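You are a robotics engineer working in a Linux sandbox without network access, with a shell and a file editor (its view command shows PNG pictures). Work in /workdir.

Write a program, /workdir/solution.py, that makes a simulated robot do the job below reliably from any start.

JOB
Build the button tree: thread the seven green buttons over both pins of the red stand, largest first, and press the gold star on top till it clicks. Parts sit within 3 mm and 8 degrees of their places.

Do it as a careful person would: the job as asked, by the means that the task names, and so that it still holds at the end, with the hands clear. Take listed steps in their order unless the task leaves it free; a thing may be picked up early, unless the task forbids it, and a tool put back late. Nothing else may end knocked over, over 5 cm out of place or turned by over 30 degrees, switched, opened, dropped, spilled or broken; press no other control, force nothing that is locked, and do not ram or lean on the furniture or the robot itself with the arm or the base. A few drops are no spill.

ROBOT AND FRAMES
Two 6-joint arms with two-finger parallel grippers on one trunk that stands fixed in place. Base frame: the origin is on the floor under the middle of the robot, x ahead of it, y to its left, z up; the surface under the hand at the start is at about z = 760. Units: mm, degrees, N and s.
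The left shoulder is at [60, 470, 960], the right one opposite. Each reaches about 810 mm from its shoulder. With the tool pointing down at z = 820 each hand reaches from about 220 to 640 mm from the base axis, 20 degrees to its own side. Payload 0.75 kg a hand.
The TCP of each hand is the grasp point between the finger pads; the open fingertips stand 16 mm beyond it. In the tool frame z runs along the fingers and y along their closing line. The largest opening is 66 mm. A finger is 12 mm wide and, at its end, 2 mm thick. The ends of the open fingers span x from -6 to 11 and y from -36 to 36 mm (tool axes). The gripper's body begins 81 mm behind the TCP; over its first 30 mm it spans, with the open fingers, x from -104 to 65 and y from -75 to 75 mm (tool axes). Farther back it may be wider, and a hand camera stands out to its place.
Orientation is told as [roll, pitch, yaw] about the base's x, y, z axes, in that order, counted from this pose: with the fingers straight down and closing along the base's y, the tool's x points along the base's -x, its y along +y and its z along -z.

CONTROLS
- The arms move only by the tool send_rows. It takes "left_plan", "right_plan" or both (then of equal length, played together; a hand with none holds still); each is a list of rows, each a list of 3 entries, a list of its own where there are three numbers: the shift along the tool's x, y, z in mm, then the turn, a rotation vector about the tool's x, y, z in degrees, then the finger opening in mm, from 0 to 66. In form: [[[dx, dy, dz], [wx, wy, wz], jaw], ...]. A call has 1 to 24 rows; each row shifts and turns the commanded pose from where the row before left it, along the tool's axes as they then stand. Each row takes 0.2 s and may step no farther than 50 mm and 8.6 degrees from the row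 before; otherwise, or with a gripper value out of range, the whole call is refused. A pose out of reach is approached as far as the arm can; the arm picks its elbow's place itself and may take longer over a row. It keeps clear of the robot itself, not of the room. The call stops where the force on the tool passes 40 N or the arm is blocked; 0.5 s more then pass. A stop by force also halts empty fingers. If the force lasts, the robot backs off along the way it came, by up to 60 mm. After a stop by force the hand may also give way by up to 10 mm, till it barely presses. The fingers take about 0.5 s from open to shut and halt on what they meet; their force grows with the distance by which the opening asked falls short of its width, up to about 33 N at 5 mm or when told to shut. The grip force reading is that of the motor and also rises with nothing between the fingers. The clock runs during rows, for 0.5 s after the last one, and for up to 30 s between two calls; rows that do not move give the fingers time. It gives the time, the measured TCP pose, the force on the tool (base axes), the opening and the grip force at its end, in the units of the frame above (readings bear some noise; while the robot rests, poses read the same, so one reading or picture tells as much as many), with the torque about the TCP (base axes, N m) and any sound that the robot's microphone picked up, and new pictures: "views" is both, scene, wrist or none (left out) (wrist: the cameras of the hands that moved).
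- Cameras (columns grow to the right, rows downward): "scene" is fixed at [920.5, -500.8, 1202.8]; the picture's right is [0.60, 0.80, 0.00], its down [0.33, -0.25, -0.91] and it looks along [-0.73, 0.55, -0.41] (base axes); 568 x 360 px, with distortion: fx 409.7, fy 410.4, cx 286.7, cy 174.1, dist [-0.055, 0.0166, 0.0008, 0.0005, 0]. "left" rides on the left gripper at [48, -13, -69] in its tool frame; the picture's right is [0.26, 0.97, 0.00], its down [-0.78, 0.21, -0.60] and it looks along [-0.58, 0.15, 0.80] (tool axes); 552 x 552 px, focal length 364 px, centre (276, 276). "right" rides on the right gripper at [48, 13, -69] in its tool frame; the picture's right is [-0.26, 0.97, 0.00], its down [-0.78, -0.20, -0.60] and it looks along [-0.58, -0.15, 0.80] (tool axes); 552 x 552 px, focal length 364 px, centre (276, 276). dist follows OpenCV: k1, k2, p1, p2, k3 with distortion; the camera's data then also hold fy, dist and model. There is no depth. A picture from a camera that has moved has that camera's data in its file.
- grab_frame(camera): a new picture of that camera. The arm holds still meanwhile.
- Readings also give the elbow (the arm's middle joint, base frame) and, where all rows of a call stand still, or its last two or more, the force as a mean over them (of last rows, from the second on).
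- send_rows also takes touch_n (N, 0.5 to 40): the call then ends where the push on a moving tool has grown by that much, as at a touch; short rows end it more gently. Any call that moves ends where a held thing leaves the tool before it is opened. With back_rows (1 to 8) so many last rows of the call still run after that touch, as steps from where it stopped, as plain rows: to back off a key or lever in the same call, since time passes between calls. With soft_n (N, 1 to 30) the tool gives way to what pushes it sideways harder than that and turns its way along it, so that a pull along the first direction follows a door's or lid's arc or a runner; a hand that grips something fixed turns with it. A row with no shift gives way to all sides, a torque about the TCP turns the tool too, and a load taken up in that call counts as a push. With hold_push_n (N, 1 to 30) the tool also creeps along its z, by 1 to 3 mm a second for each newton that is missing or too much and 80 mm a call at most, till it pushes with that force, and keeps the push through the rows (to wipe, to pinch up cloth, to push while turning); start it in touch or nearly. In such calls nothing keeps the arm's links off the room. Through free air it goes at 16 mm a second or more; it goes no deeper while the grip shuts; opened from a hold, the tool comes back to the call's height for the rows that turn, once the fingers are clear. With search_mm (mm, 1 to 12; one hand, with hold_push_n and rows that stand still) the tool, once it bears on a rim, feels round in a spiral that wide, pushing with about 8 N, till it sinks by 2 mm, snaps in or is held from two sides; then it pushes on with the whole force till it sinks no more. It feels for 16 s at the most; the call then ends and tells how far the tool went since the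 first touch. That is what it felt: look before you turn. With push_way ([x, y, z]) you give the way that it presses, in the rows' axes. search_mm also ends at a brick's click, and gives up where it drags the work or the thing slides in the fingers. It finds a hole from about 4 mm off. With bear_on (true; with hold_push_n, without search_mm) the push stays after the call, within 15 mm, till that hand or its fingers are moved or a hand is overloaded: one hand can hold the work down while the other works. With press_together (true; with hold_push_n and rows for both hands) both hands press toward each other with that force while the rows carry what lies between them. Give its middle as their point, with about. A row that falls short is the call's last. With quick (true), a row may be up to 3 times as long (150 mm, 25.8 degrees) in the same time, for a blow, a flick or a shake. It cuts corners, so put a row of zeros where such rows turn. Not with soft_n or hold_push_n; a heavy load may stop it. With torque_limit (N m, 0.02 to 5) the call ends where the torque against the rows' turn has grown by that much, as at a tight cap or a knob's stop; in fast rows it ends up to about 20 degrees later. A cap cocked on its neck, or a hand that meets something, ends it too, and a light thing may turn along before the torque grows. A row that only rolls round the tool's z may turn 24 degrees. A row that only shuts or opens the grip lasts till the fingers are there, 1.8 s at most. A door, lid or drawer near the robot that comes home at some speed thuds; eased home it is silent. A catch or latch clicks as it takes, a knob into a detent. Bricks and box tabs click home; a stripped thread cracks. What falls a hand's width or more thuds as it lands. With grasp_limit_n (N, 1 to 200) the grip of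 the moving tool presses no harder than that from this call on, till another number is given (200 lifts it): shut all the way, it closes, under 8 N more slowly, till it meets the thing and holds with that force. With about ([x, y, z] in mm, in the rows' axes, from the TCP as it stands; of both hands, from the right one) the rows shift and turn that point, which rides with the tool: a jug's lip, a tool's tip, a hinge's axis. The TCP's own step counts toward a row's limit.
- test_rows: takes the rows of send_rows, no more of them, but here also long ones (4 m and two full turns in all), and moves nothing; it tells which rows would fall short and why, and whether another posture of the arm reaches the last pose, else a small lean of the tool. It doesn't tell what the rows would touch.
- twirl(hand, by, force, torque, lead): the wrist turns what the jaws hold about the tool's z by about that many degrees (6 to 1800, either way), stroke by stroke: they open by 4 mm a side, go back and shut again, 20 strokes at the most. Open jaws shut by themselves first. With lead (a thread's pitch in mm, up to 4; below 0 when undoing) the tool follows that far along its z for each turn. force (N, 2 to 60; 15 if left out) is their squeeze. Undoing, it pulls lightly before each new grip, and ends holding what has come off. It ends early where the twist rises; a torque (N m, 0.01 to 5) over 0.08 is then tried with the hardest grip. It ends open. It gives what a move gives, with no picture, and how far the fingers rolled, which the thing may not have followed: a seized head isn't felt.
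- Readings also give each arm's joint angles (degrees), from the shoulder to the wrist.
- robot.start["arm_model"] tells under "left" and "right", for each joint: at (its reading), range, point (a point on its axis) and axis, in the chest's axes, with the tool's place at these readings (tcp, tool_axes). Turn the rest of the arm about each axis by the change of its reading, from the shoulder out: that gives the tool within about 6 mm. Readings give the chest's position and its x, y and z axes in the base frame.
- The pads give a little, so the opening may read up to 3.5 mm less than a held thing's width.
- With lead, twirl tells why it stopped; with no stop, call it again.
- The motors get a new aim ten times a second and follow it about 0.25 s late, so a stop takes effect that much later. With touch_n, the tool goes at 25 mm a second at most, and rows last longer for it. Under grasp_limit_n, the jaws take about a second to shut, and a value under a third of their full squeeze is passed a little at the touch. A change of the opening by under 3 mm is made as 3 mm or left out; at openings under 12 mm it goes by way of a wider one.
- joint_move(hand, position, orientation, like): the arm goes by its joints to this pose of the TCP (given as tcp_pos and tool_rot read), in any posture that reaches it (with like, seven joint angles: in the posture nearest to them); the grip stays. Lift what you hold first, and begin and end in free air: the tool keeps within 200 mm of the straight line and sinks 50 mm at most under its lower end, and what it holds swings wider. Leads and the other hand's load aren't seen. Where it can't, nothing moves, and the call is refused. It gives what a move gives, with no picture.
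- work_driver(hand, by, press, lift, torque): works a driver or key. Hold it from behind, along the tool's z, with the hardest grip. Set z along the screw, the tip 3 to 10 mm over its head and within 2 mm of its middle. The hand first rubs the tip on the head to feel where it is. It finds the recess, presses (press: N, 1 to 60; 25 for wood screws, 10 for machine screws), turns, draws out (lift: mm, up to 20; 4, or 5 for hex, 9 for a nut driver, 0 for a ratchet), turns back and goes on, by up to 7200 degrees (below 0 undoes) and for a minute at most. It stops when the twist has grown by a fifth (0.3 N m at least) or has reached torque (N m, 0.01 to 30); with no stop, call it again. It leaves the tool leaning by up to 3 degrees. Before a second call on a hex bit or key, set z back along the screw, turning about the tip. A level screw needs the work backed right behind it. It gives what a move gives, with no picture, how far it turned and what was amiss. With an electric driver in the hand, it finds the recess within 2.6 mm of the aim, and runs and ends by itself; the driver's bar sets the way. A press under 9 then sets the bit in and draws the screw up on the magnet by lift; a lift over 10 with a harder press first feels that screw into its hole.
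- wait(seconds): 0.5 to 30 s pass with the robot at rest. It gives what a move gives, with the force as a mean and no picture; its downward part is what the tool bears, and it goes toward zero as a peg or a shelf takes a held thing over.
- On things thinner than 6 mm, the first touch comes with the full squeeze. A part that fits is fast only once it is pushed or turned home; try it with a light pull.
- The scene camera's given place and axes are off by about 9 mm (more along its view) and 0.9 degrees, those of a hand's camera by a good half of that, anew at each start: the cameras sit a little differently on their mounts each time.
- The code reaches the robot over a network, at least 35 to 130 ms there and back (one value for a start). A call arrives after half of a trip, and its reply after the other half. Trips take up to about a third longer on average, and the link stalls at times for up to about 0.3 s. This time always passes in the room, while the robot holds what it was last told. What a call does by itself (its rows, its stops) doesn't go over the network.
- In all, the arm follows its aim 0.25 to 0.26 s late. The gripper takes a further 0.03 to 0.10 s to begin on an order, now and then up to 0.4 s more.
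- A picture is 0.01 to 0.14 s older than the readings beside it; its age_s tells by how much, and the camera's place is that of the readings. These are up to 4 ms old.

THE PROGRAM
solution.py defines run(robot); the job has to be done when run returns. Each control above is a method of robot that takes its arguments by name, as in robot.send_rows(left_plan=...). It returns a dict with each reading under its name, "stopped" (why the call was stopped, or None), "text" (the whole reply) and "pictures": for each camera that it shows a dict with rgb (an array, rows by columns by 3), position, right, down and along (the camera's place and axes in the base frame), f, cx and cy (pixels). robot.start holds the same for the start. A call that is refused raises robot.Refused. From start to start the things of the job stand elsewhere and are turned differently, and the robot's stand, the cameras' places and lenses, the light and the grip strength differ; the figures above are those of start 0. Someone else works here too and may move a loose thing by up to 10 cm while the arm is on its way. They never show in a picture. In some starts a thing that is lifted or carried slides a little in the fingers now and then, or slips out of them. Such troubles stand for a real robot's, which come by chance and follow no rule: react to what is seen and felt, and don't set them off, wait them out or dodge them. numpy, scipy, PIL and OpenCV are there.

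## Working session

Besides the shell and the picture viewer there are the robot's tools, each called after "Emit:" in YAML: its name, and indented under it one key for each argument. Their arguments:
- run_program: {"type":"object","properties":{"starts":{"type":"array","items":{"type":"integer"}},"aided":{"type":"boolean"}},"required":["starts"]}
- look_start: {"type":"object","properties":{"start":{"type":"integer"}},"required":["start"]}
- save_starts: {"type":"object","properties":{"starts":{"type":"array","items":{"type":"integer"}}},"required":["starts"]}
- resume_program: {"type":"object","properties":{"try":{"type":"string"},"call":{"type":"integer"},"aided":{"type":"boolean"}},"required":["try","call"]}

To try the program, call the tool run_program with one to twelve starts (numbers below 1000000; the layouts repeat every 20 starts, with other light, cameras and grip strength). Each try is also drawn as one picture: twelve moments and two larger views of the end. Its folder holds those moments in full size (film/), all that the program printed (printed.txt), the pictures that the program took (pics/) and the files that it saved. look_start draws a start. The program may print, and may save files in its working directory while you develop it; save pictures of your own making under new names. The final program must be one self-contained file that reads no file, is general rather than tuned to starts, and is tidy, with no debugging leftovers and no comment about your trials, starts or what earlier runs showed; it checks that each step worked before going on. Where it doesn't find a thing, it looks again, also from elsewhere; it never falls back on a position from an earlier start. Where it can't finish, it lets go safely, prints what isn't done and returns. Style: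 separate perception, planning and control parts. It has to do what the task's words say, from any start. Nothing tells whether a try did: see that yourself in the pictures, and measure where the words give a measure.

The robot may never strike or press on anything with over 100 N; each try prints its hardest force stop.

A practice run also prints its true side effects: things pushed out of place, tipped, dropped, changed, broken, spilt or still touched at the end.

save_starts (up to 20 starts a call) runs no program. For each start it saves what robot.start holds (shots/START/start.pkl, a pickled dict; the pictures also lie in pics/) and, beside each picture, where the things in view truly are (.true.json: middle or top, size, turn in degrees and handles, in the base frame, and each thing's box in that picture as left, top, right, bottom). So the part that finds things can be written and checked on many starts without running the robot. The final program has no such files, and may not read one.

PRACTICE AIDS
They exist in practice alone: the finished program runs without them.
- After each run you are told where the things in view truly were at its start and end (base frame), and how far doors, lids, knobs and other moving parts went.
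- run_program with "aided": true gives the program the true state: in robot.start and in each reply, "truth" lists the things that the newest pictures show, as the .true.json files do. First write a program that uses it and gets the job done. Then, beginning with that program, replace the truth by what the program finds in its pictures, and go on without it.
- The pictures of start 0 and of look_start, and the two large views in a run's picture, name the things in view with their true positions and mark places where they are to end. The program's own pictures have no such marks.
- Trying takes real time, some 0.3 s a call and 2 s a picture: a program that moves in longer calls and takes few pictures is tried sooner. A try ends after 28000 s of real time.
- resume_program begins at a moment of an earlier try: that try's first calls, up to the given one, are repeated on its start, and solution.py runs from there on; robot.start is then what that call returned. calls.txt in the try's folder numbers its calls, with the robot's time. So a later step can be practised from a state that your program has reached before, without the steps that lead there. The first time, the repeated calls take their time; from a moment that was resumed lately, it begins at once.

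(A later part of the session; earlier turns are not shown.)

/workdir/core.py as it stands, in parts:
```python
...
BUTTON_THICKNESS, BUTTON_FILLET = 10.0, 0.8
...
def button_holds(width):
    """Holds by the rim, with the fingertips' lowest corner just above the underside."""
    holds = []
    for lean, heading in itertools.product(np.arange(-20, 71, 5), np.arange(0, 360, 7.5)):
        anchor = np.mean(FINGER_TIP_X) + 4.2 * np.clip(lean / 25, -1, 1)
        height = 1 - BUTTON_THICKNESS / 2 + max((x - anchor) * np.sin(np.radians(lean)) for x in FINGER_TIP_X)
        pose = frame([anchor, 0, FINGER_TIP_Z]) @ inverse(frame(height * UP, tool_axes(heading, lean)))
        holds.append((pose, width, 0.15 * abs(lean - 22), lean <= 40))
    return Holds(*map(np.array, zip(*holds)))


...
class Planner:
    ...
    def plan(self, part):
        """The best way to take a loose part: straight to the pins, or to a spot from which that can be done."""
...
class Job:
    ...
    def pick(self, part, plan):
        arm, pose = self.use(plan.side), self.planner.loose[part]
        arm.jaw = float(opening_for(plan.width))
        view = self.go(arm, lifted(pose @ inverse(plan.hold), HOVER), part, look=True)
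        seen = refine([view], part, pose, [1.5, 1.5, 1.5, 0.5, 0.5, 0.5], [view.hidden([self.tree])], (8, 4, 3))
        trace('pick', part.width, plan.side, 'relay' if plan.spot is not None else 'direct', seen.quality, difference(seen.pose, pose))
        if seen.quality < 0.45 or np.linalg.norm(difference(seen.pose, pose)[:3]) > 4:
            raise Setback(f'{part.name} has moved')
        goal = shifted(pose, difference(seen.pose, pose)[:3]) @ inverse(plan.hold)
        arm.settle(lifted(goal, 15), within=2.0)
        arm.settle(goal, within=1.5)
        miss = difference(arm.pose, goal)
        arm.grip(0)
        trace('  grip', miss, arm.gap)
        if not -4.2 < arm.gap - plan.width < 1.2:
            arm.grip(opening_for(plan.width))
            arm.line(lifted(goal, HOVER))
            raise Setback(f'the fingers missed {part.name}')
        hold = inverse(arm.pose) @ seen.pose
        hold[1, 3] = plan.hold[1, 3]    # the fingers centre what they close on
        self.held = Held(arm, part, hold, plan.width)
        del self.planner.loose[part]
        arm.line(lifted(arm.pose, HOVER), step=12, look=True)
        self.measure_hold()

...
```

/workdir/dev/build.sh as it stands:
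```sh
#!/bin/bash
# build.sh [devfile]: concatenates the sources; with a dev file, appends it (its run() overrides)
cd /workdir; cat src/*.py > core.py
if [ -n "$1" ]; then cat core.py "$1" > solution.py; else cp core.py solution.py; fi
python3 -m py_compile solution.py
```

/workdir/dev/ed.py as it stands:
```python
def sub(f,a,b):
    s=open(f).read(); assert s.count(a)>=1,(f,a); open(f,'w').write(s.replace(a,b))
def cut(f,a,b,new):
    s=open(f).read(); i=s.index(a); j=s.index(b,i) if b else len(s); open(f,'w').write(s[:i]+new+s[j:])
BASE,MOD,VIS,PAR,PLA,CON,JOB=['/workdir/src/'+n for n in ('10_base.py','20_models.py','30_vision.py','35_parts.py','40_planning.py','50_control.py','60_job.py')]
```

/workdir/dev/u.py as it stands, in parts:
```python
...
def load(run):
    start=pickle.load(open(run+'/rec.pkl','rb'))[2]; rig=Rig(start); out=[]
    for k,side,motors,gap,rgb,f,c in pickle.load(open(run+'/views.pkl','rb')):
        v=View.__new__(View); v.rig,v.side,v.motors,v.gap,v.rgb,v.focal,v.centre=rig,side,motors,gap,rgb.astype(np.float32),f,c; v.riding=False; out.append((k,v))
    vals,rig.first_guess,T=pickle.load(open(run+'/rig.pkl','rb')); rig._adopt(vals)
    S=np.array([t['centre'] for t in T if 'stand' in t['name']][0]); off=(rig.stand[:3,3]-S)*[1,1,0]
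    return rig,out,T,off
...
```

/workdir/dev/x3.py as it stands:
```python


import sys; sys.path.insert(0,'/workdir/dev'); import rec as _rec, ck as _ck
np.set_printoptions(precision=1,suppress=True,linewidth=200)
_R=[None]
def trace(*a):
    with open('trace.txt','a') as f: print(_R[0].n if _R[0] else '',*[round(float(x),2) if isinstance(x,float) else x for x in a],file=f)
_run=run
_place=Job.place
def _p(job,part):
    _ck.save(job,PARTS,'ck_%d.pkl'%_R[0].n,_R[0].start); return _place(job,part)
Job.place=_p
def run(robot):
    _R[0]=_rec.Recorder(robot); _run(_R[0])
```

View /workdir/dev/m.png

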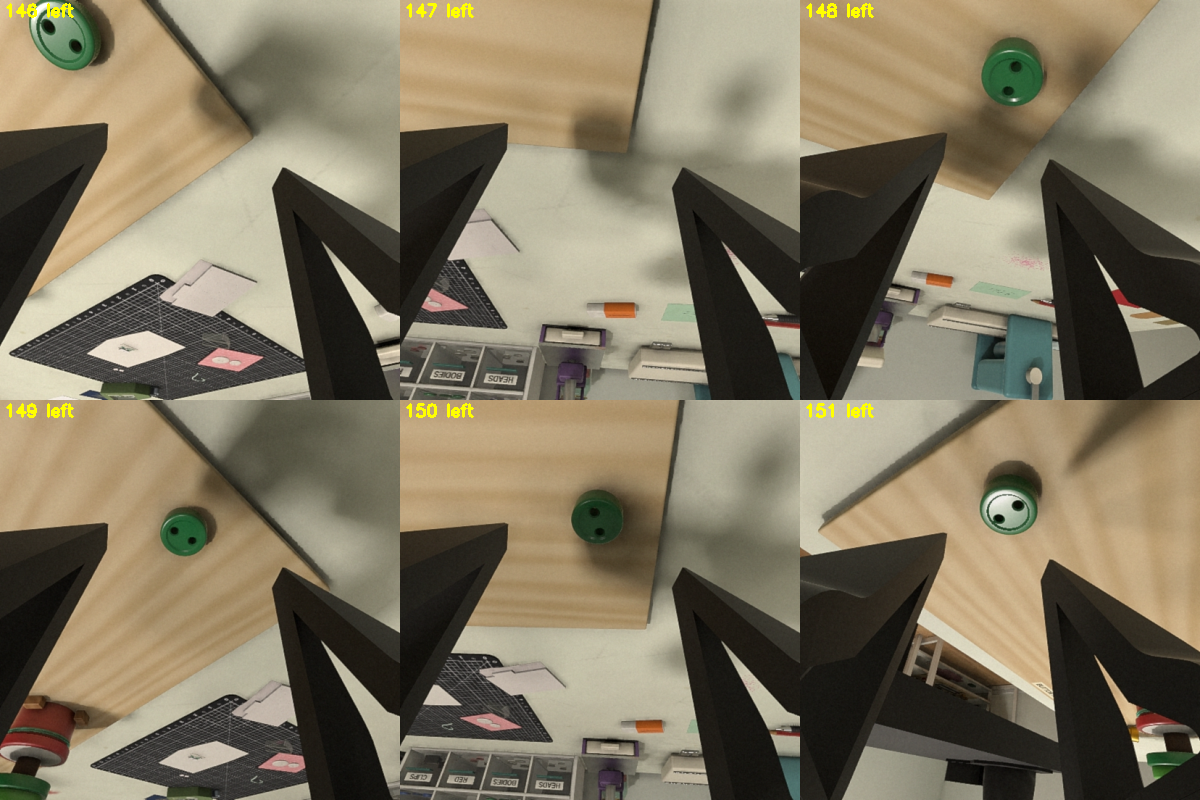

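```bash
cd /workdir; grep -E "^(12[5-9]|13[0-9]) " runs/013_start7/trace.txt | cut -c1-140; echo; grep -E "^(13[0-9]|14[0-2]) " runs/013_start11/trace.txt| cut -c1-140; python3 - <<'EOF'
import sys; sys.path.insert(0,'/workdir/dev'); import rec,numpy as np
for s,rng,side,w in ((7,range(126,136),'right',30),(11,range(131,141),'right',25),(7,range(185,193),'right',0)):
    L=rec.load(f'runs/013_start{s}')
    for n in rng:
        r=L[n][2]
        tr=[(t['centre'],t['tilt']) for t in r.get('truth',[]) if (t['name']=='jumbo button' and t['size'][0]==w) or t['name']=='button tree board' or (w==0 and 'star' in t['name'])]
        print(s,n,r[side+'_tcp_pos'],r[side+'_tool_rot'],r[side+'_force'],r[side+'_finger_gap'],tr)
EOF
```

```text
125   down [-0.3 -0.2  1.1] [1.7 0.3 3. ]
127   seated [-0.2 -0.1 -0.8  0.9 -0.6  0.1]
131 pick 30 right direct 1.0 [ 0.6  0.4 -0.4 -0.3  0.1 -1.5]
134   grip [ 0.3  0.4 -1.  -0.2  0.  -0.1] 28.5
135   hold [-1.   0.  -0.6 -1.5  0.4  0.1]
137   pins [-1.3  0.6 -0.7 -0.  -0.   0.4]

131   down [ 0.6 -0.2 -0.6] [-2.7 -0.1  4.4]
133   seated [ 0.1 -0.5 -1.   0.1 -1.3  0.2]
135 pick 25 right direct 0.99 [-0.2  0.6 -0.4 -0.2 -0.5 -0.3]
139   grip [ 0.8 -0.4 -0.5 -0.2 -0.3  0.1] 24.1
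140   hold [-0.6  0.  -0.2  0.3  1.4  0.2]
142   pins [ 0.9 -0.1 -0.2  0.   0.  -0.3]
7 126 [463.7, -104.5, 894.5] [0.8, -23.1, 74.1] [-0.3, -0.4, 0.0] 48.5 [([326.0, -267.0, 774.0], 0), ([425.0, -100.0, 769.0], 0)]
7 127 [457.1, -124.1, 946.0] [1.0, -23.4, 74.2] [3.3, 3.5, -4.0] 48.5 [([326.0, -267.0, 774.0], 0), ([425.0, -100.0, 769.0], 0)]
7 128 [320.8, -273.3, 837.0] [0.8, -4.8, 12.6] [7.6, 4.8, -3.8] 65.5 [([326.0, -267.0, 774.0], 0), ([425.0, -100.0, 769.0], 0)]
7 129 [328.3, -278.0, 827.1] [0.5, -12.3, 58.1] [5.6, 4.1, -1.1] 65.5 [([326.0, -267.0, 774.0], 0), ([425.0, -100.0, 769.0], 0)]
7 130 [323.0, -270.5, 820.5] [-8.8, -12.6, -84.0] [-5.7, -6.3, 1.8] 43.5 [([326.0, -267.0, 774.0], 0), ([425.0, -100.0, 769.0], 0)]
7 131 [325.7, -270.0, 823.3] [-1.5, -19.9, -109.2] [-6.7, -5.6, 1.1] 43.5 [([326.0, -267.0, 774.0], 0), ([425.0, -100.0, 769.0], 0)]
7 132 [326.6, -268.2, 803.5] [-1.5, -19.6, -109.3] [1.5, 0.2, 3.7] 43.5 [([326.0, -267.0, 774.0], 0), ([425.0, -100.0, 769.0], 0)]
7 133 [325.7, -269.0, 787.9] [-1.7, -19.8, -109.3] [0.5, 0.6, 3.4] 43.5 [([326.0, -267.0, 774.0], 0), ([425.0, -100.0, 769.0], 0)]
7 134 [326.7, -269.4, 787.7] [-1.4, -19.8, -109.1] [2.9, 0.6, 4.2] 28.5 [([327.0, -268.0, 775.0], 2), ([423.0, -99.0, 769.0], 0)]
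7 135 [326.9, -269.7, 824.2] [-1.4, -19.5, -108.6] [0.1, -0.9, -6.1] 28.5 [([327.0, -268.0, 812.0], 2), ([423.0, -99.0, 769.0], 0)]
11 131 [414.9, -101.7, 903.2] [-2.5, -17.5, 48.9] [-2.7, -0.1, 4.4] 28.6 [([390.0, -2.0, 774.0], 0), ([375.0, -100.0, 769.0], 0)]
11 132 [415.5, -102.5, 900.7] [-2.5, -17.2, 48.9] [-1.0, -0.1, 2.4] 43.5 [([390.0, -2.0, 774.0], 0), ([375.0, -100.0, 769.0], 0)]
11 133 [404.7, -118.0, 951.1] [-2.6, -16.9, 48.7] [0.2, 1.5, -5.3] 43.5 [([390.0, -2.0, 774.0], 0), ([375.0, -100.0, 769.0], 0)]
11 134 [346.6, -22.6, 871.1] [-3.2, -15.3, 32.8] [-0.2, 2.3, 4.5] 65.6 [([390.0, -2.0, 774.0], 0), ([375.0, -100.0, 769.0], 0)]
11 135 [392.0, -0.0, 825.5] [-2.0, -37.3, -17.4] [-1.1, -0.7, 1.9] 38.8 [([390.0, -2.0, 774.0], 0), ([375.0, -100.0, 769.0], 0)]
11 136 [389.9, 1.0, 807.0] [-1.8, -37.4, -17.1] [1.3, 1.4, 2.9] 38.8 [([390.0, -2.0, 774.0], 0), ([375.0, -100.0, 769.0], 0)]
11 137 [389.1, -0.2, 791.6] [-2.3, -37.5, -16.9] [-2.9, -7.0, 4.5] 38.4 [([390.0, -2.0, 774.0], 0), ([375.0, -100.0, 769.0], 0)]
11 138 [390.1, 1.3, 791.7] [-1.9, -37.9, -16.8] [-0.5, -1.3, 4.1] 38.8 [([390.0, -2.0, 774.0], 0), ([375.0, -100.0, 769.0], 0)]
11 139 [389.9, 0.9, 791.6] [-2.0, -37.9, -16.7] [-0.4, -1.2, 3.9] 24.1 [([390.0, -2.0, 774.0], 0), ([376.0, -99.0, 769.0], 0)]
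11 140 [389.8, 1.2, 822.3] [-2.4, -38.1, -16.3] [0.4, -0.5, -5.7] 24.1 [([390.0, -2.0, 805.0], 0), ([376.0, -99.0, 769.0], 0)]
7 185 [388.9, -309.3, 823.3] [18.0, 17.0, 172.2] [-5.3, -5.8, 2.1] 38.0 [([377.0, -305.0, 779.0], 99), ([423.0, -99.0, 769.0], 0)]
7 186 [389.9, -308.1, 804.7] [18.2, 17.1, 172.5] [3.0, 1.5, 3.5] 38.0 [([377.0, -305.0, 779.0], 99), ([423.0, -99.0, 769.0], 0)]
7 187 [388.7, -308.7, 803.3] [18.3, 16.9, 172.9] [-0.5, 1.9, 3.3] 38.0 [([377.0, -305.0, 779.0], 99), ([423.0, -99.0, 769.0], 0)]
7 188 [389.0, -307.9, 789.9] [17.9, 16.7, 172.6] [-0.1, 1.4, 7.8] 37.8 [([377.0, -305.0, 779.0], 99), ([423.0, -99.0, 769.0], 0)]
7 189 [389.3, -308.3, 789.8] [17.8, 17.1, 171.8] [-0.7, 0.4, 8.2] 38.0 [([377.0, -305.0, 779.0], 99), ([423.0, -99.0, 769.0], 0)]
7 190 [389.5, -308.4, 789.8] [18.1, 16.9, 172.7] [-3.8, -1.3, 8.6] 38.0 [([377.0, -305.0, 779.0], 99), ([423.0, -99.0, 769.0], 0)]
7 191 [389.2, -309.2, 788.9] [18.6, 16.6, 173.2] [-4.5, -2.6, 7.4] 25.5 [([377.0, -305.0, 779.0], 98), ([423.0, -99.0, 769.0], 0)]
7 192 [389.4, -310.4, 790.1] [19.0, 16.6, 173.3] [-1.1, -0.8, 2.4] 37.2 [([377.0, -304.0, 779.0], 99), ([424.0, -98.0, 769.0], 0)]
```

```bash
cd /workdir; ls start0/pics shots/7 | head -20; python3 - <<'EOF'
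import json,glob
f=sorted(glob.glob('shots/7/pics/*scene*.true.json')+glob.glob('pics/*scene*.true.json'))[0]; print(f)
d=json.load(open(f)); d=d if isinstance(d,list) else d.get('things',d)
for t in d:
    if any(w in t['name'] for w in('stand','board','star')) : print(t)
print(set(k for t in d for k in t))
EOF
```

```text
shots/7:
pics
start.pkl

start0/pics:
000_left.json
000_left.png
000_right.json
000_right.png
000_scene.json
000_scene.png
shots/7/pics/000_scene.true.json
{'name': 'star topper', 'centre': [381.0, -306.0, 779.0], 'size': [40.0, 24.0, 50.0], 'yaw': -100.0, 'tilt': 99, 'foot_top_z': [761.0, 796.0], 'box': [231, 155, 250, 165]}
{'name': 'tree stand', 'centre': [465.0, -100.0, 842.0], 'size': [68.0, 68.0, 146.0], 'yaw': -90.0, 'tilt': 0, 'foot_top_z': [769.0, 915.0], 'box': [192, 144, 223, 210]}
{'name': 'button tree board', 'centre': [425.0, -100.0, 769.0], 'size': [620.0, 210.0, 19.0], 'yaw': -90.0, 'tilt': 0, 'foot_top_z': [760.0, 779.0], 'box': [165, 148, 295, 309]}
{'name', 'size', 'box', 'foot_top_z', 'top_z', 'centre', 'corners', 'tilt', 'own_corners', 'lies_open', 'yaw'}
```

View /workdir/start0/pics/000_scene.png

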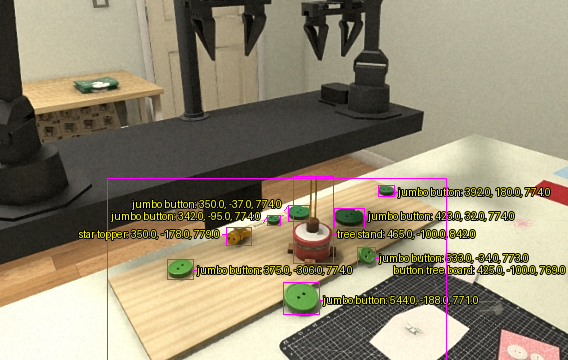

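```bash
cd /workdir/dev; cat > e42.py <<'EOF'
from ed import *
sub(PLA,"height = 1 - BUTTON_THICKNESS / 2 +","height = 1.8 - BUTTON_THICKNESS / 2 +")
sub(JOB,"-4.2 < arm.gap - plan.width < 1.2","-4.2 < arm.gap - plan.width < 2.2")
EOF
python3 e42.py; cd ..; dev/build.sh dev/x3.py
cat > dev/tr.sh <<'EOF'
#!/bin/bash
# tr.sh NNN : the notable lines of a batch's traces
for d in /workdir/runs/$1_start*; do echo "== ${d##*/}"; grep -E "calibrated|dip [2-9]|SETBACK|ROUTE|pins None|seated None|search" $d/trace.txt | cut -c1-150; grep press $d/trace.txt | tail -1; done
EOF
chmod +x dev/tr.sh
```

```text
(no output)
```

Emit:
run_program:
  starts: [12,13,14,15,16,17,18,19]
  aided: true

```text
start 12: the program ran to its end; ended at 466 s after 220 calls; force stops 0; side effects: none; picture: runs/014_start12/film.png
truly, at the start (base frame, mm): jumbo button middle [363.0, -235.0, 772.0], turned 22.0 degrees; jumbo button middle [425.0, 228.0, 774.0], turned -115.0 degrees; jumbo button middle [439.0, 140.0, 774.0], turned 40.0 degrees; jumbo button middle [361.0, -21.0, 771.0], turned -124.0 degrees; jumbo button middle [383.0, -118.0, 774.0], turned 113.0 degrees; jumbo button middle [445.0, -4.0, 774.0], turned -130.0 degrees; jumbo button middle [362.0, 201.0, 770.0], turned -92.0 degrees; star topper middle [434.0, -179.0, 779.0], turned -136.0 degrees; tree stand middle [515.0, 50.0, 842.0], turned -90.0 degrees; button tree board middle [475.0, 50.0, 769.0], turned -90.0 degrees
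truly, at the end (base frame, mm): jumbo button middle [515.0, 50.0, 840.0], turned 89.0 degrees; jumbo button middle [515.0, 50.0, 850.0], turned -91.0 degrees; jumbo button middle [515.0, 50.0, 860.0], turned 89.0 degrees; jumbo button middle [515.0, 50.0, 870.0], turned -91.0 degrees; jumbo button middle [515.0, 50.0, 880.0], turned 89.0 degrees; jumbo button middle [515.0, 50.0, 890.0], turned -91.0 degrees; jumbo button middle [516.0, 50.0, 900.0], turned 89.0 degrees; star topper middle [515.0, 50.0, 931.0], turned 95.0 degrees; snow stamp middle [635.0, -470.0, 773.0], turned -88.0 degrees
Done: the seven buttons are threaded and the star has clicked home.

start 13: the program ran to its end; ended at 497 s after 239 calls; force stops 0; side effects: none; picture: runs/014_start13/film.png
truly, at the start (base frame, mm): jumbo button middle [489.0, -199.0, 774.0], turned 108.0 degrees; jumbo button middle [338.0, 197.0, 774.0], turned 3.0 degrees; jumbo button middle [379.0, -81.0, 774.0], turned 109.0 degrees; jumbo button middle [477.0, -387.0, 774.0], turned -62.0 degrees; jumbo button middle [490.0, 155.0, 774.0], turned -47.0 degrees; jumbo button middle [341.0, -148.0, 774.0], turned 79.0 degrees; jumbo button middle [394.0, 164.0, 774.0], turned 66.0 degrees; star topper middle [352.0, -432.0, 770.0], turned 84.0 degrees; tree stand middle [465.0, -100.0, 842.0], turned -90.0 degrees; button tree board middle [425.0, -100.0, 769.0], turned -90.0 degrees; foam square sheet middle [639.0, 80.0, 763.0], turned -73.0 degrees; paper top hat middle [681.0, -99.0, 764.0], turned -3.0 degrees; white card scrap middle [695.0, -99.0, 762.0], its own corners [[665.0, -36.0, 762.0], [660.0, -163.0, 762.0], [733.0, -162.0, 762.0], [731.0, -35.0, 762.0]], 100%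 lying open
truly, at the end (base frame, mm): jumbo button middle [465.0, -103.0, 840.0], turned 91.0 degrees; jumbo button middle [465.0, -103.0, 850.0], turned -89.0 degrees; jumbo button middle [465.0, -103.0, 860.0], turned 91.0 degrees; jumbo button middle [465.0, -103.0, 870.0], turned 91.0 degrees; jumbo button middle [465.0, -102.0, 880.0], turned 91.0 degrees; jumbo button middle [465.0, -102.0, 890.0], turned -89.0 degrees; jumbo button middle [466.0, -102.0, 900.0], turned -89.0 degrees; star topper middle [465.0, -103.0, 931.0], turned 93.0 degrees; snow stamp middle [585.0, -620.0, 773.0], turned -88.0 degrees; tree stand middle [465.0, -103.0, 842.0], turned -89.0 degrees; button tree board middle [426.0, -101.0, 769.0], turned -90.0 degrees
Done: the seven buttons are threaded and the star has clicked home.

start 14: the program ran to its end; ended at 439 s after 215 calls; force stops 0; side effects: none; picture: runs/014_start14/film.png
truly, at the start (base frame, mm): jumbo button middle [324.0, -204.0, 774.0], turned 3.0 degrees; jumbo button middle [313.0, 105.0, 772.0], turned -152.0 degrees; jumbo button middle [355.0, 275.0, 774.0], turned -173.0 degrees; jumbo button middle [386.0, 68.0, 774.0], turned -176.0 degrees; jumbo button middle [434.0, -20.0, 774.0], turned 121.0 degrees; jumbo button middle [352.0, -84.0, 774.0], turned 132.0 degrees; jumbo button middle [395.0, 178.0, 774.0], turned -93.0 degrees; star topper middle [557.0, -211.0, 770.0], turned 40.0 degrees; tree stand middle [465.0, 100.0, 842.0], turned -90.0 degrees; button tree board middle [425.0, 100.0, 769.0], turned -90.0 degrees
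truly, at the end (base frame, mm): jumbo button middle [466.0, 101.0, 840.0], turned -91.0 degrees; jumbo button middle [466.0, 101.0, 850.0], turned -91.0 degrees; jumbo button middle [466.0, 101.0, 860.0], turned 89.0 degrees; jumbo button middle [466.0, 101.0, 870.0], turned 89.0 degrees; jumbo button middle [466.0, 101.0, 880.0], turned 89.0 degrees; jumbo button middle [466.0, 101.0, 890.0], turned 89.0 degrees; jumbo button middle [466.0, 101.0, 900.0], turned -94.0 degrees; star topper middle [466.0, 101.0, 931.0], turned 88.0 degrees; snow stamp middle [585.0, -420.0, 773.0], turned -88.0 degrees; noel stamp middle [635.0, -460.0, 773.0], turned -98.0 degrees; joy stamp middle [640.0, -395.0, 773.0], turned -85.0 degrees; tree stand middle [466.0, 101.0, 842.0], turned -91.0 degrees; button tree board middle [426.0, 101.0, 769.0], turned -90.0 degrees
Done: the seven buttons are threaded and the star has clicked home.

start 15: the program ran to its end; ended at 489 s after 232 calls; force stops 0; side effects: none; picture: runs/014_start15/film.png
truly, at the start (base frame, mm): jumbo button middle [408.0, -172.0, 774.0], turned -106.0 degrees; jumbo button middle [389.0, 76.0, 774.0], turned -33.0 degrees; jumbo button middle [422.0, -26.0, 774.0], turned -140.0 degrees; jumbo button middle [528.0, 28.0, 774.0], turned -167.0 degrees; jumbo button middle [480.0, 116.0, 774.0], turned 54.0 degrees; jumbo button middle [394.0, -285.0, 774.0], turned 115.0 degrees; jumbo button middle [499.0, 205.0, 774.0], turned 89.0 degrees; star topper middle [549.0, -354.0, 778.0], turned -62.0 degrees; button tree board middle [475.0, -50.0, 769.0], turned -90.0 degrees; tree stand middle [515.0, -50.0, 842.0], turned -90.0 degrees; foam square sheet middle [689.0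, 130.0, 763.0], turned -73.0 degrees
truly, at the end (base frame, mm): jumbo button middle [513.0, -51.0, 840.0], turned 91.0 degrees; jumbo button middle [513.0, -51.0, 850.0], turned -89.0 degrees; jumbo button middle [513.0, -51.0, 860.0], turned -89.0 degrees; jumbo button middle [513.0, -51.0, 870.0], turned -89.0 degrees; jumbo button middle [513.0, -51.0, 880.0], turned 91.0 degrees; jumbo button middle [513.0, -51.0, 890.0], turned -86.0 degrees; jumbo button middle [513.0, -50.0, 900.0], turned -90.0 degrees; star topper middle [513.0, -51.0, 931.0], turned 93.0 degrees; snow stamp middle [635.0, -570.0, 773.0], turned -88.0 degrees
Done: the seven buttons are threaded and the star has clicked home.

start 16: the program crashed; ended at 134 s after 51 calls; force stops 0; side effects: none; picture: runs/014_start16/film.png
truly, at the start (base frame, mm): jumbo button middle [368.0, -98.0, 774.0], turned 176.0 degrees; jumbo button middle [440.0, 164.0, 774.0], turned 153.0 degrees; jumbo button middle [316.0, 212.0, 772.0], turned -27.0 degrees; jumbo button middle [339.0, -338.0, 774.0], turned -58.0 degrees; jumbo button middle [466.0, -203.0, 774.0], turned -165.0 degrees; jumbo button middle [450.0, -282.0, 774.0], turned 48.0 degrees; jumbo button middle [339.0, 96.0, 774.0], turned 110.0 degrees; star topper middle [401.0, -359.0, 779.0], turned -91.0 degrees; tree stand middle [465.0, -100.0, 842.0], turned -90.0 degrees; button tree board middle [425.0, -100.0, 769.0], turned -90.0 degrees; foam square sheet middle [639.0, 80.0, 763.0], turned -73.0 degrees
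truly, at the end (base frame, mm): jumbo button middle [465.0, -100.0, 840.0], turned -89.0 degrees; jumbo button middle [438.0, 110.0, 774.0], turned 153.0 degrees; jumbo button middle [316.0, 212.0, 772.0], turned -27.0 degrees; jumbo button middle [339.0, -338.0, 774.0], turned -58.0 degrees; jumbo button middle [466.0, -203.0, 774.0], turned -165.0 degrees; jumbo button middle [450.0, -282.0, 774.0], turned 48.0 degrees; jumbo button middle [339.0, 96.0, 774.0], turned 110.0 degrees; star topper middle [401.0, -359.0, 779.0], turned -91.0 degrees; snow stamp middle [585.0, -620.0, 773.0], turned -88.0 degrees; tree stand middle [465.0, -100.0, 842.0], turned -90.0 degrees; button tree board middle [425.0, -100.0, 769.0], turned -90.0 degrees
Traceback (most recent call last):
  File "solution.py", line 1555, in run
    _R[0]=_rec.Recorder(robot); _run(_R[0])
                                ~~~~^^^^^^^
  File "solution.py", line 1535, in run
    job.build()
    ~~~~~~~~~^^
  File "solution.py", line 1518, in build
    self.place(part)
    ~~~~~~~~~~^^^^^^
  File "solution.py", line 1552, in _p
    _ck.save(job,PARTS,'ck_%d.pkl'%_R[0].n,_R[0].start); return _place(job,part)
                                                                ~~~~~~^^^^^^^^^^
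  File "solution.py", line 1472, in place
    self.pick(part, plan)
    ~~~~~~~~~^^^^^^^^^^^^
  File "solution.py", line 1357, in pick
    trace('pick', part.width, plan.side, 'relay' if plan.spot is not None else 'direct', seen.quality, difference(seen.pose, pose))
                                                                                                       ~~~~~~~~~~^^^^^^^^^^^^^^^^^
  File "solution.py", line 59, in difference
    return np.r_[goal[:3, 3] - pose[:3, 3], rotation_vector(goal[:3, :3] @ pose[:3, :3].T)]
                 ~~~~^^^^^^^
TypeError: 'NoneType' object is not subscriptable

start 17: the program ran to its end; ended at 464 s after 232 calls; force stops 0; side effects: none; picture: runs/014_start17/film.png
truly, at the start (base frame, mm): jumbo button middle [461.0, -214.0, 774.0], turned 13.0 degrees; jumbo button middle [453.0, 262.0, 774.0], turned 25.0 degrees; jumbo button middle [321.0, 113.0, 774.0], turned 102.0 degrees; jumbo button middle [258.0, -77.0, 771.0], turned 29.0 degrees; jumbo button middle [489.0, 49.0, 771.0], turned -106.0 degrees; jumbo button middle [296.0, 38.0, 774.0], turned 141.0 degrees; jumbo button middle [331.0, -61.0, 774.0], turned 132.0 degrees; star topper middle [248.0, -136.0, 770.0], turned -176.0 degrees; tree stand middle [415.0, -50.0, 842.0], turned -90.0 degrees; button tree board middle [375.0, -50.0, 769.0], turned -90.0 degrees; foam square sheet middle [589.0, 130.0, 763.0], turned -73.0 degrees; paper top hat middle [631.0, -49.0, 764.0], turned -3.0 degrees; clear tape runner cap middle [678.0, 69.0, 768.0], turned 46.0 degrees; white card scrap middle [645.0, -49.0, 762.0], its own corners [[615.0, 14.0, 762.0], [610.0, -113.0, 762.0], [683.0, -112.0, 762.0], [681.0, 15.0, 762.0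]], 100% lying open
truly, at the end (base frame, mm): jumbo button middle [414.0, -50.0, 840.0], turned 90.0 degrees; jumbo button middle [414.0, -50.0, 850.0], turned -90.0 degrees; jumbo button middle [414.0, -50.0, 860.0], turned 90.0 degrees; jumbo button middle [414.0, -50.0, 870.0], turned -90.0 degrees; jumbo button middle [414.0, -50.0, 880.0], turned -90.0 degrees; jumbo button middle [414.0, -50.0, 890.0], turned 90.0 degrees; jumbo button middle [414.0, -50.0, 900.0], turned -89.0 degrees; star topper middle [415.0, -50.0, 931.0], turned 89.0 degrees; snow stamp middle [535.0, -570.0, 773.0], turned -88.0 degrees; joy stamp middle [590.0, -545.0, 773.0], turned -85.0 degrees; noel stamp middle [585.0, -610.0, 773.0], turned -98.0 degrees
Done: the seven buttons are threaded and the star has clicked home.

start 18: the program ran to its end; ended at 739 s after 328 calls; force stops 0; side effects: none; picture: runs/014_start18/film.png
truly, at the start (base frame, mm): jumbo button middle [493.0, -260.0, 771.0], turned -45.0 degrees; jumbo button middle [430.0, 252.0, 774.0], turned -134.0 degrees; jumbo button middle [463.0, -117.0, 774.0], turned -161.0 degrees; jumbo button middle [300.0, -270.0, 774.0], turned 61.0 degrees; jumbo button middle [495.0, 24.0, 770.0], turned -76.0 degrees; jumbo button middle [485.0, 114.0, 772.0], turned -86.0 degrees; jumbo button middle [361.0, -105.0, 774.0], turned 6.0 degrees; star topper middle [295.0, 43.0, 779.0], turned 17.0 degrees; tree stand middle [415.0, 0.0, 842.0], turned -90.0 degrees; button tree board middle [375.0, 0.0, 769.0], turned -90.0 degrees; foam square sheet middle [589.0, 180.0, 763.0], turned -73.0 degrees; paper top hat middle [631.0, 1.0, 764.0], turned -3.0 degrees; white card scrap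 middle [645.0, 1.0, 762.0], its own corners [[615.0, 64.0, 762.0], [610.0, -63.0, 762.0], [683.0, -62.0, 762.0], [681.0, 65.0, 762.0]], 100% lying open; clear tape runner cap middle [678.0, 119.0, 768.0], turned 46.0 degrees
truly, at the end (base frame, mm): jumbo button middle [417.0, 5.0, 840.0], turned -83.0 degrees; jumbo button middle [417.0, 5.0, 850.0], turned -83.0 degrees; jumbo button middle [417.0, 5.0, 860.0], turned 98.0 degrees; jumbo button middle [417.0, 5.0, 870.0], turned -82.0 degrees; jumbo button middle [417.0, 5.0, 880.0], turned -82.0 degrees; jumbo button middle [417.0, 4.0, 890.0], turned 97.0 degrees; jumbo button middle [358.0, -100.0, 774.0], turned 7.0 degrees; star topper middle [298.0, 48.0, 779.0], turned 17.0 degrees; snow stamp middle [535.0, -520.0, 773.0], turned -88.0 degrees; joy stamp middle [590.0, -495.0, 773.0], turned -85.0 degrees; noel stamp middle [585.0, -560.0, 773.0], turned -98.0 degrees; red card front middle [595.0, 615.0, 760.0], turned -87.0 degrees
Trying again: the right arm was stopped (out of reach).
Trying again: the fingers missed the 30 mm button.
Trying again: the 30 mm button has moved.
Trying again: the 30 mm button has moved.
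Trying again: the 30 mm button has moved.
Trying again: the 30 mm button has moved.
Trying again: the 30 mm button has moved.
Trying again: the 30 mm button has moved.
Trying again: the 30 mm button has moved.
Trying again: the 30 mm button has moved.
Trying again: the 30 mm button has moved.
Not done: the 30 mm button could not be threaded. Not on the tree: the 30 mm button, the 25 mm button, the star.

start 19: the program ran to its end; ended at 430 s after 205 calls; force stops 0; side effects: none; picture: runs/014_start19/film.png
truly, at the start (base frame, mm): jumbo button middle [292.0, -188.0, 774.0], turned -5.0 degrees; jumbo button middle [484.0, 65.0, 773.0], turned 77.0 degrees; jumbo button middle [395.0, 138.0, 774.0], turned -158.0 degrees; jumbo button middle [315.0, -93.0, 774.0], turned 167.0 degrees; jumbo button middle [273.0, 60.0, 774.0], turned -77.0 degrees; jumbo button middle [392.0, -400.0, 774.0], turned 118.0 degrees; jumbo button middle [307.0, -30.0, 774.0], turned -34.0 degrees; star topper middle [448.0, -46.0, 779.0], turned -132.0 degrees; tree stand middle [415.0, -150.0, 842.0], turned -90.0 degrees; foam square backing paper middle [572.0, 35.0, 764.0], turned -73.0 degrees; button tree board middle [375.0, -150.0, 769.0], turned -90.0 degrees; foam square sheet middle [589.0, 30.0, 763.0], turned -73.0 degrees; clear tape runner cap middle [678.0, -31.0, 768.0], turned 46.0 degrees
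truly, at the end (base frame, mm): jumbo button middle [415.0, -152.0, 840.0], turned -89.0 degrees; jumbo button middle [415.0, -152.0, 850.0], turned 91.0 degrees; jumbo button middle [415.0, -152.0, 860.0], turned -89.0 degrees; jumbo button middle [415.0, -152.0, 870.0], turned -89.0 degrees; jumbo button middle [415.0, -152.0, 880.0], turned -89.0 degrees; jumbo button middle [415.0, -152.0, 890.0], turned -89.0 degrees; jumbo button middle [415.0, -152.0, 900.0], turned -88.0 degrees; star topper middle [415.0, -152.0, 931.0], turned 93.0 degrees; tree stand middle [415.0, -152.0, 842.0], turned -89.0 degrees; button tree board middle [375.0, -150.0, 769.0], turned -90.0 degrees; snow stamp middle [535.0, -670.0, 773.0], turned -88.0 degrees; joy stamp middle [590.0, -645.0, 773.0], turned -85.0 degrees
Done: the seven buttons are threaded and the star has clicked home.
```

```bash
cd /workdir; dev/tr.sh 014 | grep -v "^== 014_start18" | awk 'NR<30'; echo; awk '$1>=150' runs/014_start18/trace.txt | cut -c1-150 | head -90
```

```text
== 014_start12
22 calibrated 0.97 [514.2  57.5 769.6] 0.78
216   press 18 [513.5  58.3 960. ] [ 0.2 -2.5 19.4] 1
== 014_start13
24 calibrated 0.96 [464.6 -97.7 771.3] 0.73
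235   press 18 [ 471.  -101.5  961.3] [-7.4 -6.4 15.7] 1
== 014_start14
23 calibrated 0.95 [463.   96.3 768.7] -0.37
211   press 22 [464.7  98.5 958.4] [-4.2  3.8 14. ] 1
== 014_start15
23 calibrated 0.97 [507.6 -54.1 769.9] -0.5
228   press 14 [503.8 -55.2 960.3] [-1.5 -2.2 14. ] 1
== 014_start16
24 calibrated 0.93 [ 470.2 -103.7  769.2] -0.72
== 014_start17
23 calibrated 0.97 [423.6 -56.  769.8] -0.26
228   press 18 [426.3 -56.5 959.3] [-1.3 -0.1 19.2] 1
23 calibrated 0.97 [412.7  -6.4 769.1] -1.48
107   dip 2 [ 1.7 -1.5 -1.1] [ 1.1 -0.6 -2.8 -0.3  0.3 -0.1] [-3.7 -2.2  7.8]
114   dip 3 [ 0.1 -1.  -1.4] [ 1.8  0.3 -5.  -0.8  0.6 -0. ] [-8.  -8.9  3.1]
223   dip 2 [-0.2  1.5  1.1] [-0.2 -0.1 -3.2 -0.5  0.5  0.2] [ -9.3 -11.7   4.4]
227   dip 3 [ 0.4 -0.4  0.4] [-0.1  0.8 -4.  -0.5  0.6  0.3] [ -8.1 -10.4   5.6]
232   dip 4 [ 0.4 -0.4 -0.1] [-1.7 -1.3 -3.7 -0.5  0.5 -0.2] [ -8.5 -11.    5.4]
237   dip 5 [-0.5 -0.9 -0.1] [ 2.5 -2.5 -4.1 -0.6  0.8 -0.6] [-6.5 -8.2  6.8]
241   dip 6 [-0.3  0.5  0.1] [-1.6  1.5 -4.4 -0.8  0.6  0.5] [ -9.1 -11.2   6.2]
244 SETBACK the right arm was stopped (out of reach)
267 SETBACK the fingers missed the 30 mm button
273 SETBACK the 30 mm button has moved
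280 SETBACK the 30 mm button has moved

156 pick 35 right direct 1.0 [ 0.1 -0.1 -0.1 -0.  -0.1 -0.1]
163   grip [-1.  -0.1 -0.3 -0.1 -0.1  0.2] 33.7
164   hold [-1.2 -0.1 -0.6  0.1  0.2 -0. ]
165   pins [-0.  -1.   1.6  0.  -0.   1.6]
171   dip 0 [-0.3  1.   1.1] [ -0.4   0.1 -10.7  -1.    1.   -0.1] [-5.9 -8.4 -1. ]
173   down [0.1 0.3 2.1] [1.4 2.6 3.3]
175   seated [ 0.3 -0.4 -1.8  1.3 -1.5 -0.2]
179 pick 30 left relay 0.99 [-0.3  0.1 -0.5  0.2 -1.1 -0.2]
186   grip [-0.6  1.  -2.5  0.2  0.3 -0. ] 28.5
187   hold [-0.4  0.2 -0.6 -1.2 -0.8  0.4]
200 pick 30 right direct 1.0 [-0.2  0.3 -0.2 -0.1 -0.4 -0. ]
203   grip [ 0.1  0.3 -0.2  0.1 -0.  -0. ] 28.5
204   hold [-0.6 -0.  -0.2  0.3 -0.2  0.4]
206   pins [-0.6  0.4  1.3 -0.  -0.   0.8]
209   dip 0 [ 0.4 -0.2  0.3] [ 0.8 -0.6 -2.5 -0.3  0.5 -0. ] [-2.2 -2.3  9.1]
210   pins [ 0.  -0.   0.6 -0.  -0.   0.4]
216   dip 1 [ 3.7 -1.9  2.4] [ 3.5 -2.1 -3.5 -0.5  0.5 -0.1] [ -8.9 -11.3   6.5]
217   pins [-0.2  0.  -0.2 -0.  -0.   0.1]
223   dip 2 [-0.2  1.5  1.1] [-0.2 -0.1 -3.2 -0.5  0.5  0.2] [ -9.3 -11.7   4.4]
224   pins [ 0.2  0.1  0.7 -0.   0.   0. ]
227   dip 3 [ 0.4 -0.4  0.4] [-0.1  0.8 -4.  -0.5  0.6  0.3] [ -8.1 -10.4   5.6]
228   pins [ 0.  -0.2 -0.2  0.   0.   0.2]
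232   dip 4 [ 0.4 -0.4 -0.1] [-1.7 -1.3 -3.7 -0.5  0.5 -0.2] [ -8.5 -11.    5.4]
233   pins [-0.   0.1  0.3 -0.   0.   0.1]
237   dip 5 [-0.5 -0.9 -0.1] [ 2.5 -2.5 -4.1 -0.6  0.8 -0.6] [-6.5 -8.2  6.8]
238   pins [ 0.1 -0.   0.3 -0.   0.   0.1]
241   dip 6 [-0.3  0.5  0.1] [-1.6  1.5 -4.4 -0.8  0.6  0.5] [ -9.1 -11.2   6.2]
243   down [ 5.5  6.7 22.7] [ 0.3  2.1 19.3]
244 SETBACK the right arm was stopped (out of reach)
258 pick 30 right direct 0.55 [ 0.3  1.9 -1.5  0.   0.1 -0.1]
265   grip [ 1.9  1.1  1.8  0.2 -0.2 -0.1] 24.1
267 SETBACK the fingers missed the 30 mm button
273 pick 30 right direct 0.56 [-1.   3.5 -4.6 -0.3 -0.1 -1.9]
273 SETBACK the 30 mm button has moved
280 pick 30 right direct 0.69 [-1.9  3.  -3.5 -0.3  0.3  1.7]
280 SETBACK the 30 mm button has moved
287 pick 30 right direct 0.16 [ 1.1 -2.4 -0.8 -0.9 -0.2 57.9]
287 SETBACK the 30 mm button has moved
294 pick 30 right direct 0.55 [-1.6  3.  -4.  -0.3 -0.1  0. ]
294 SETBACK the 30 mm button has moved
298 pick 30 right direct 0.65 [-1.3  3.  -2.7 -0.4 -0.1  0.1]
298 SETBACK the 30 mm button has moved
305 pick 30 right direct 0.64 [-1.1  3.4 -4.5 -0.3 -0.  -2. ]
305 SETBACK the 30 mm button has moved
312 pick 30 right direct 0.64 [-1.1  3.1 -4.3 -0.3 -0.1 -2. ]
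312 SETBACK the 30 mm button has moved
319 pick 30 right direct 0.59 [-1.7  3.1 -4.4 -0.3 -0.1 -0. ]
319 SETBACK the 30 mm button has moved
326 pick 30 right direct 0.6 [-1.9  3.  -4.4 -0.3  0.3  3.8]
326 SETBACK the 30 mm button has moved
```

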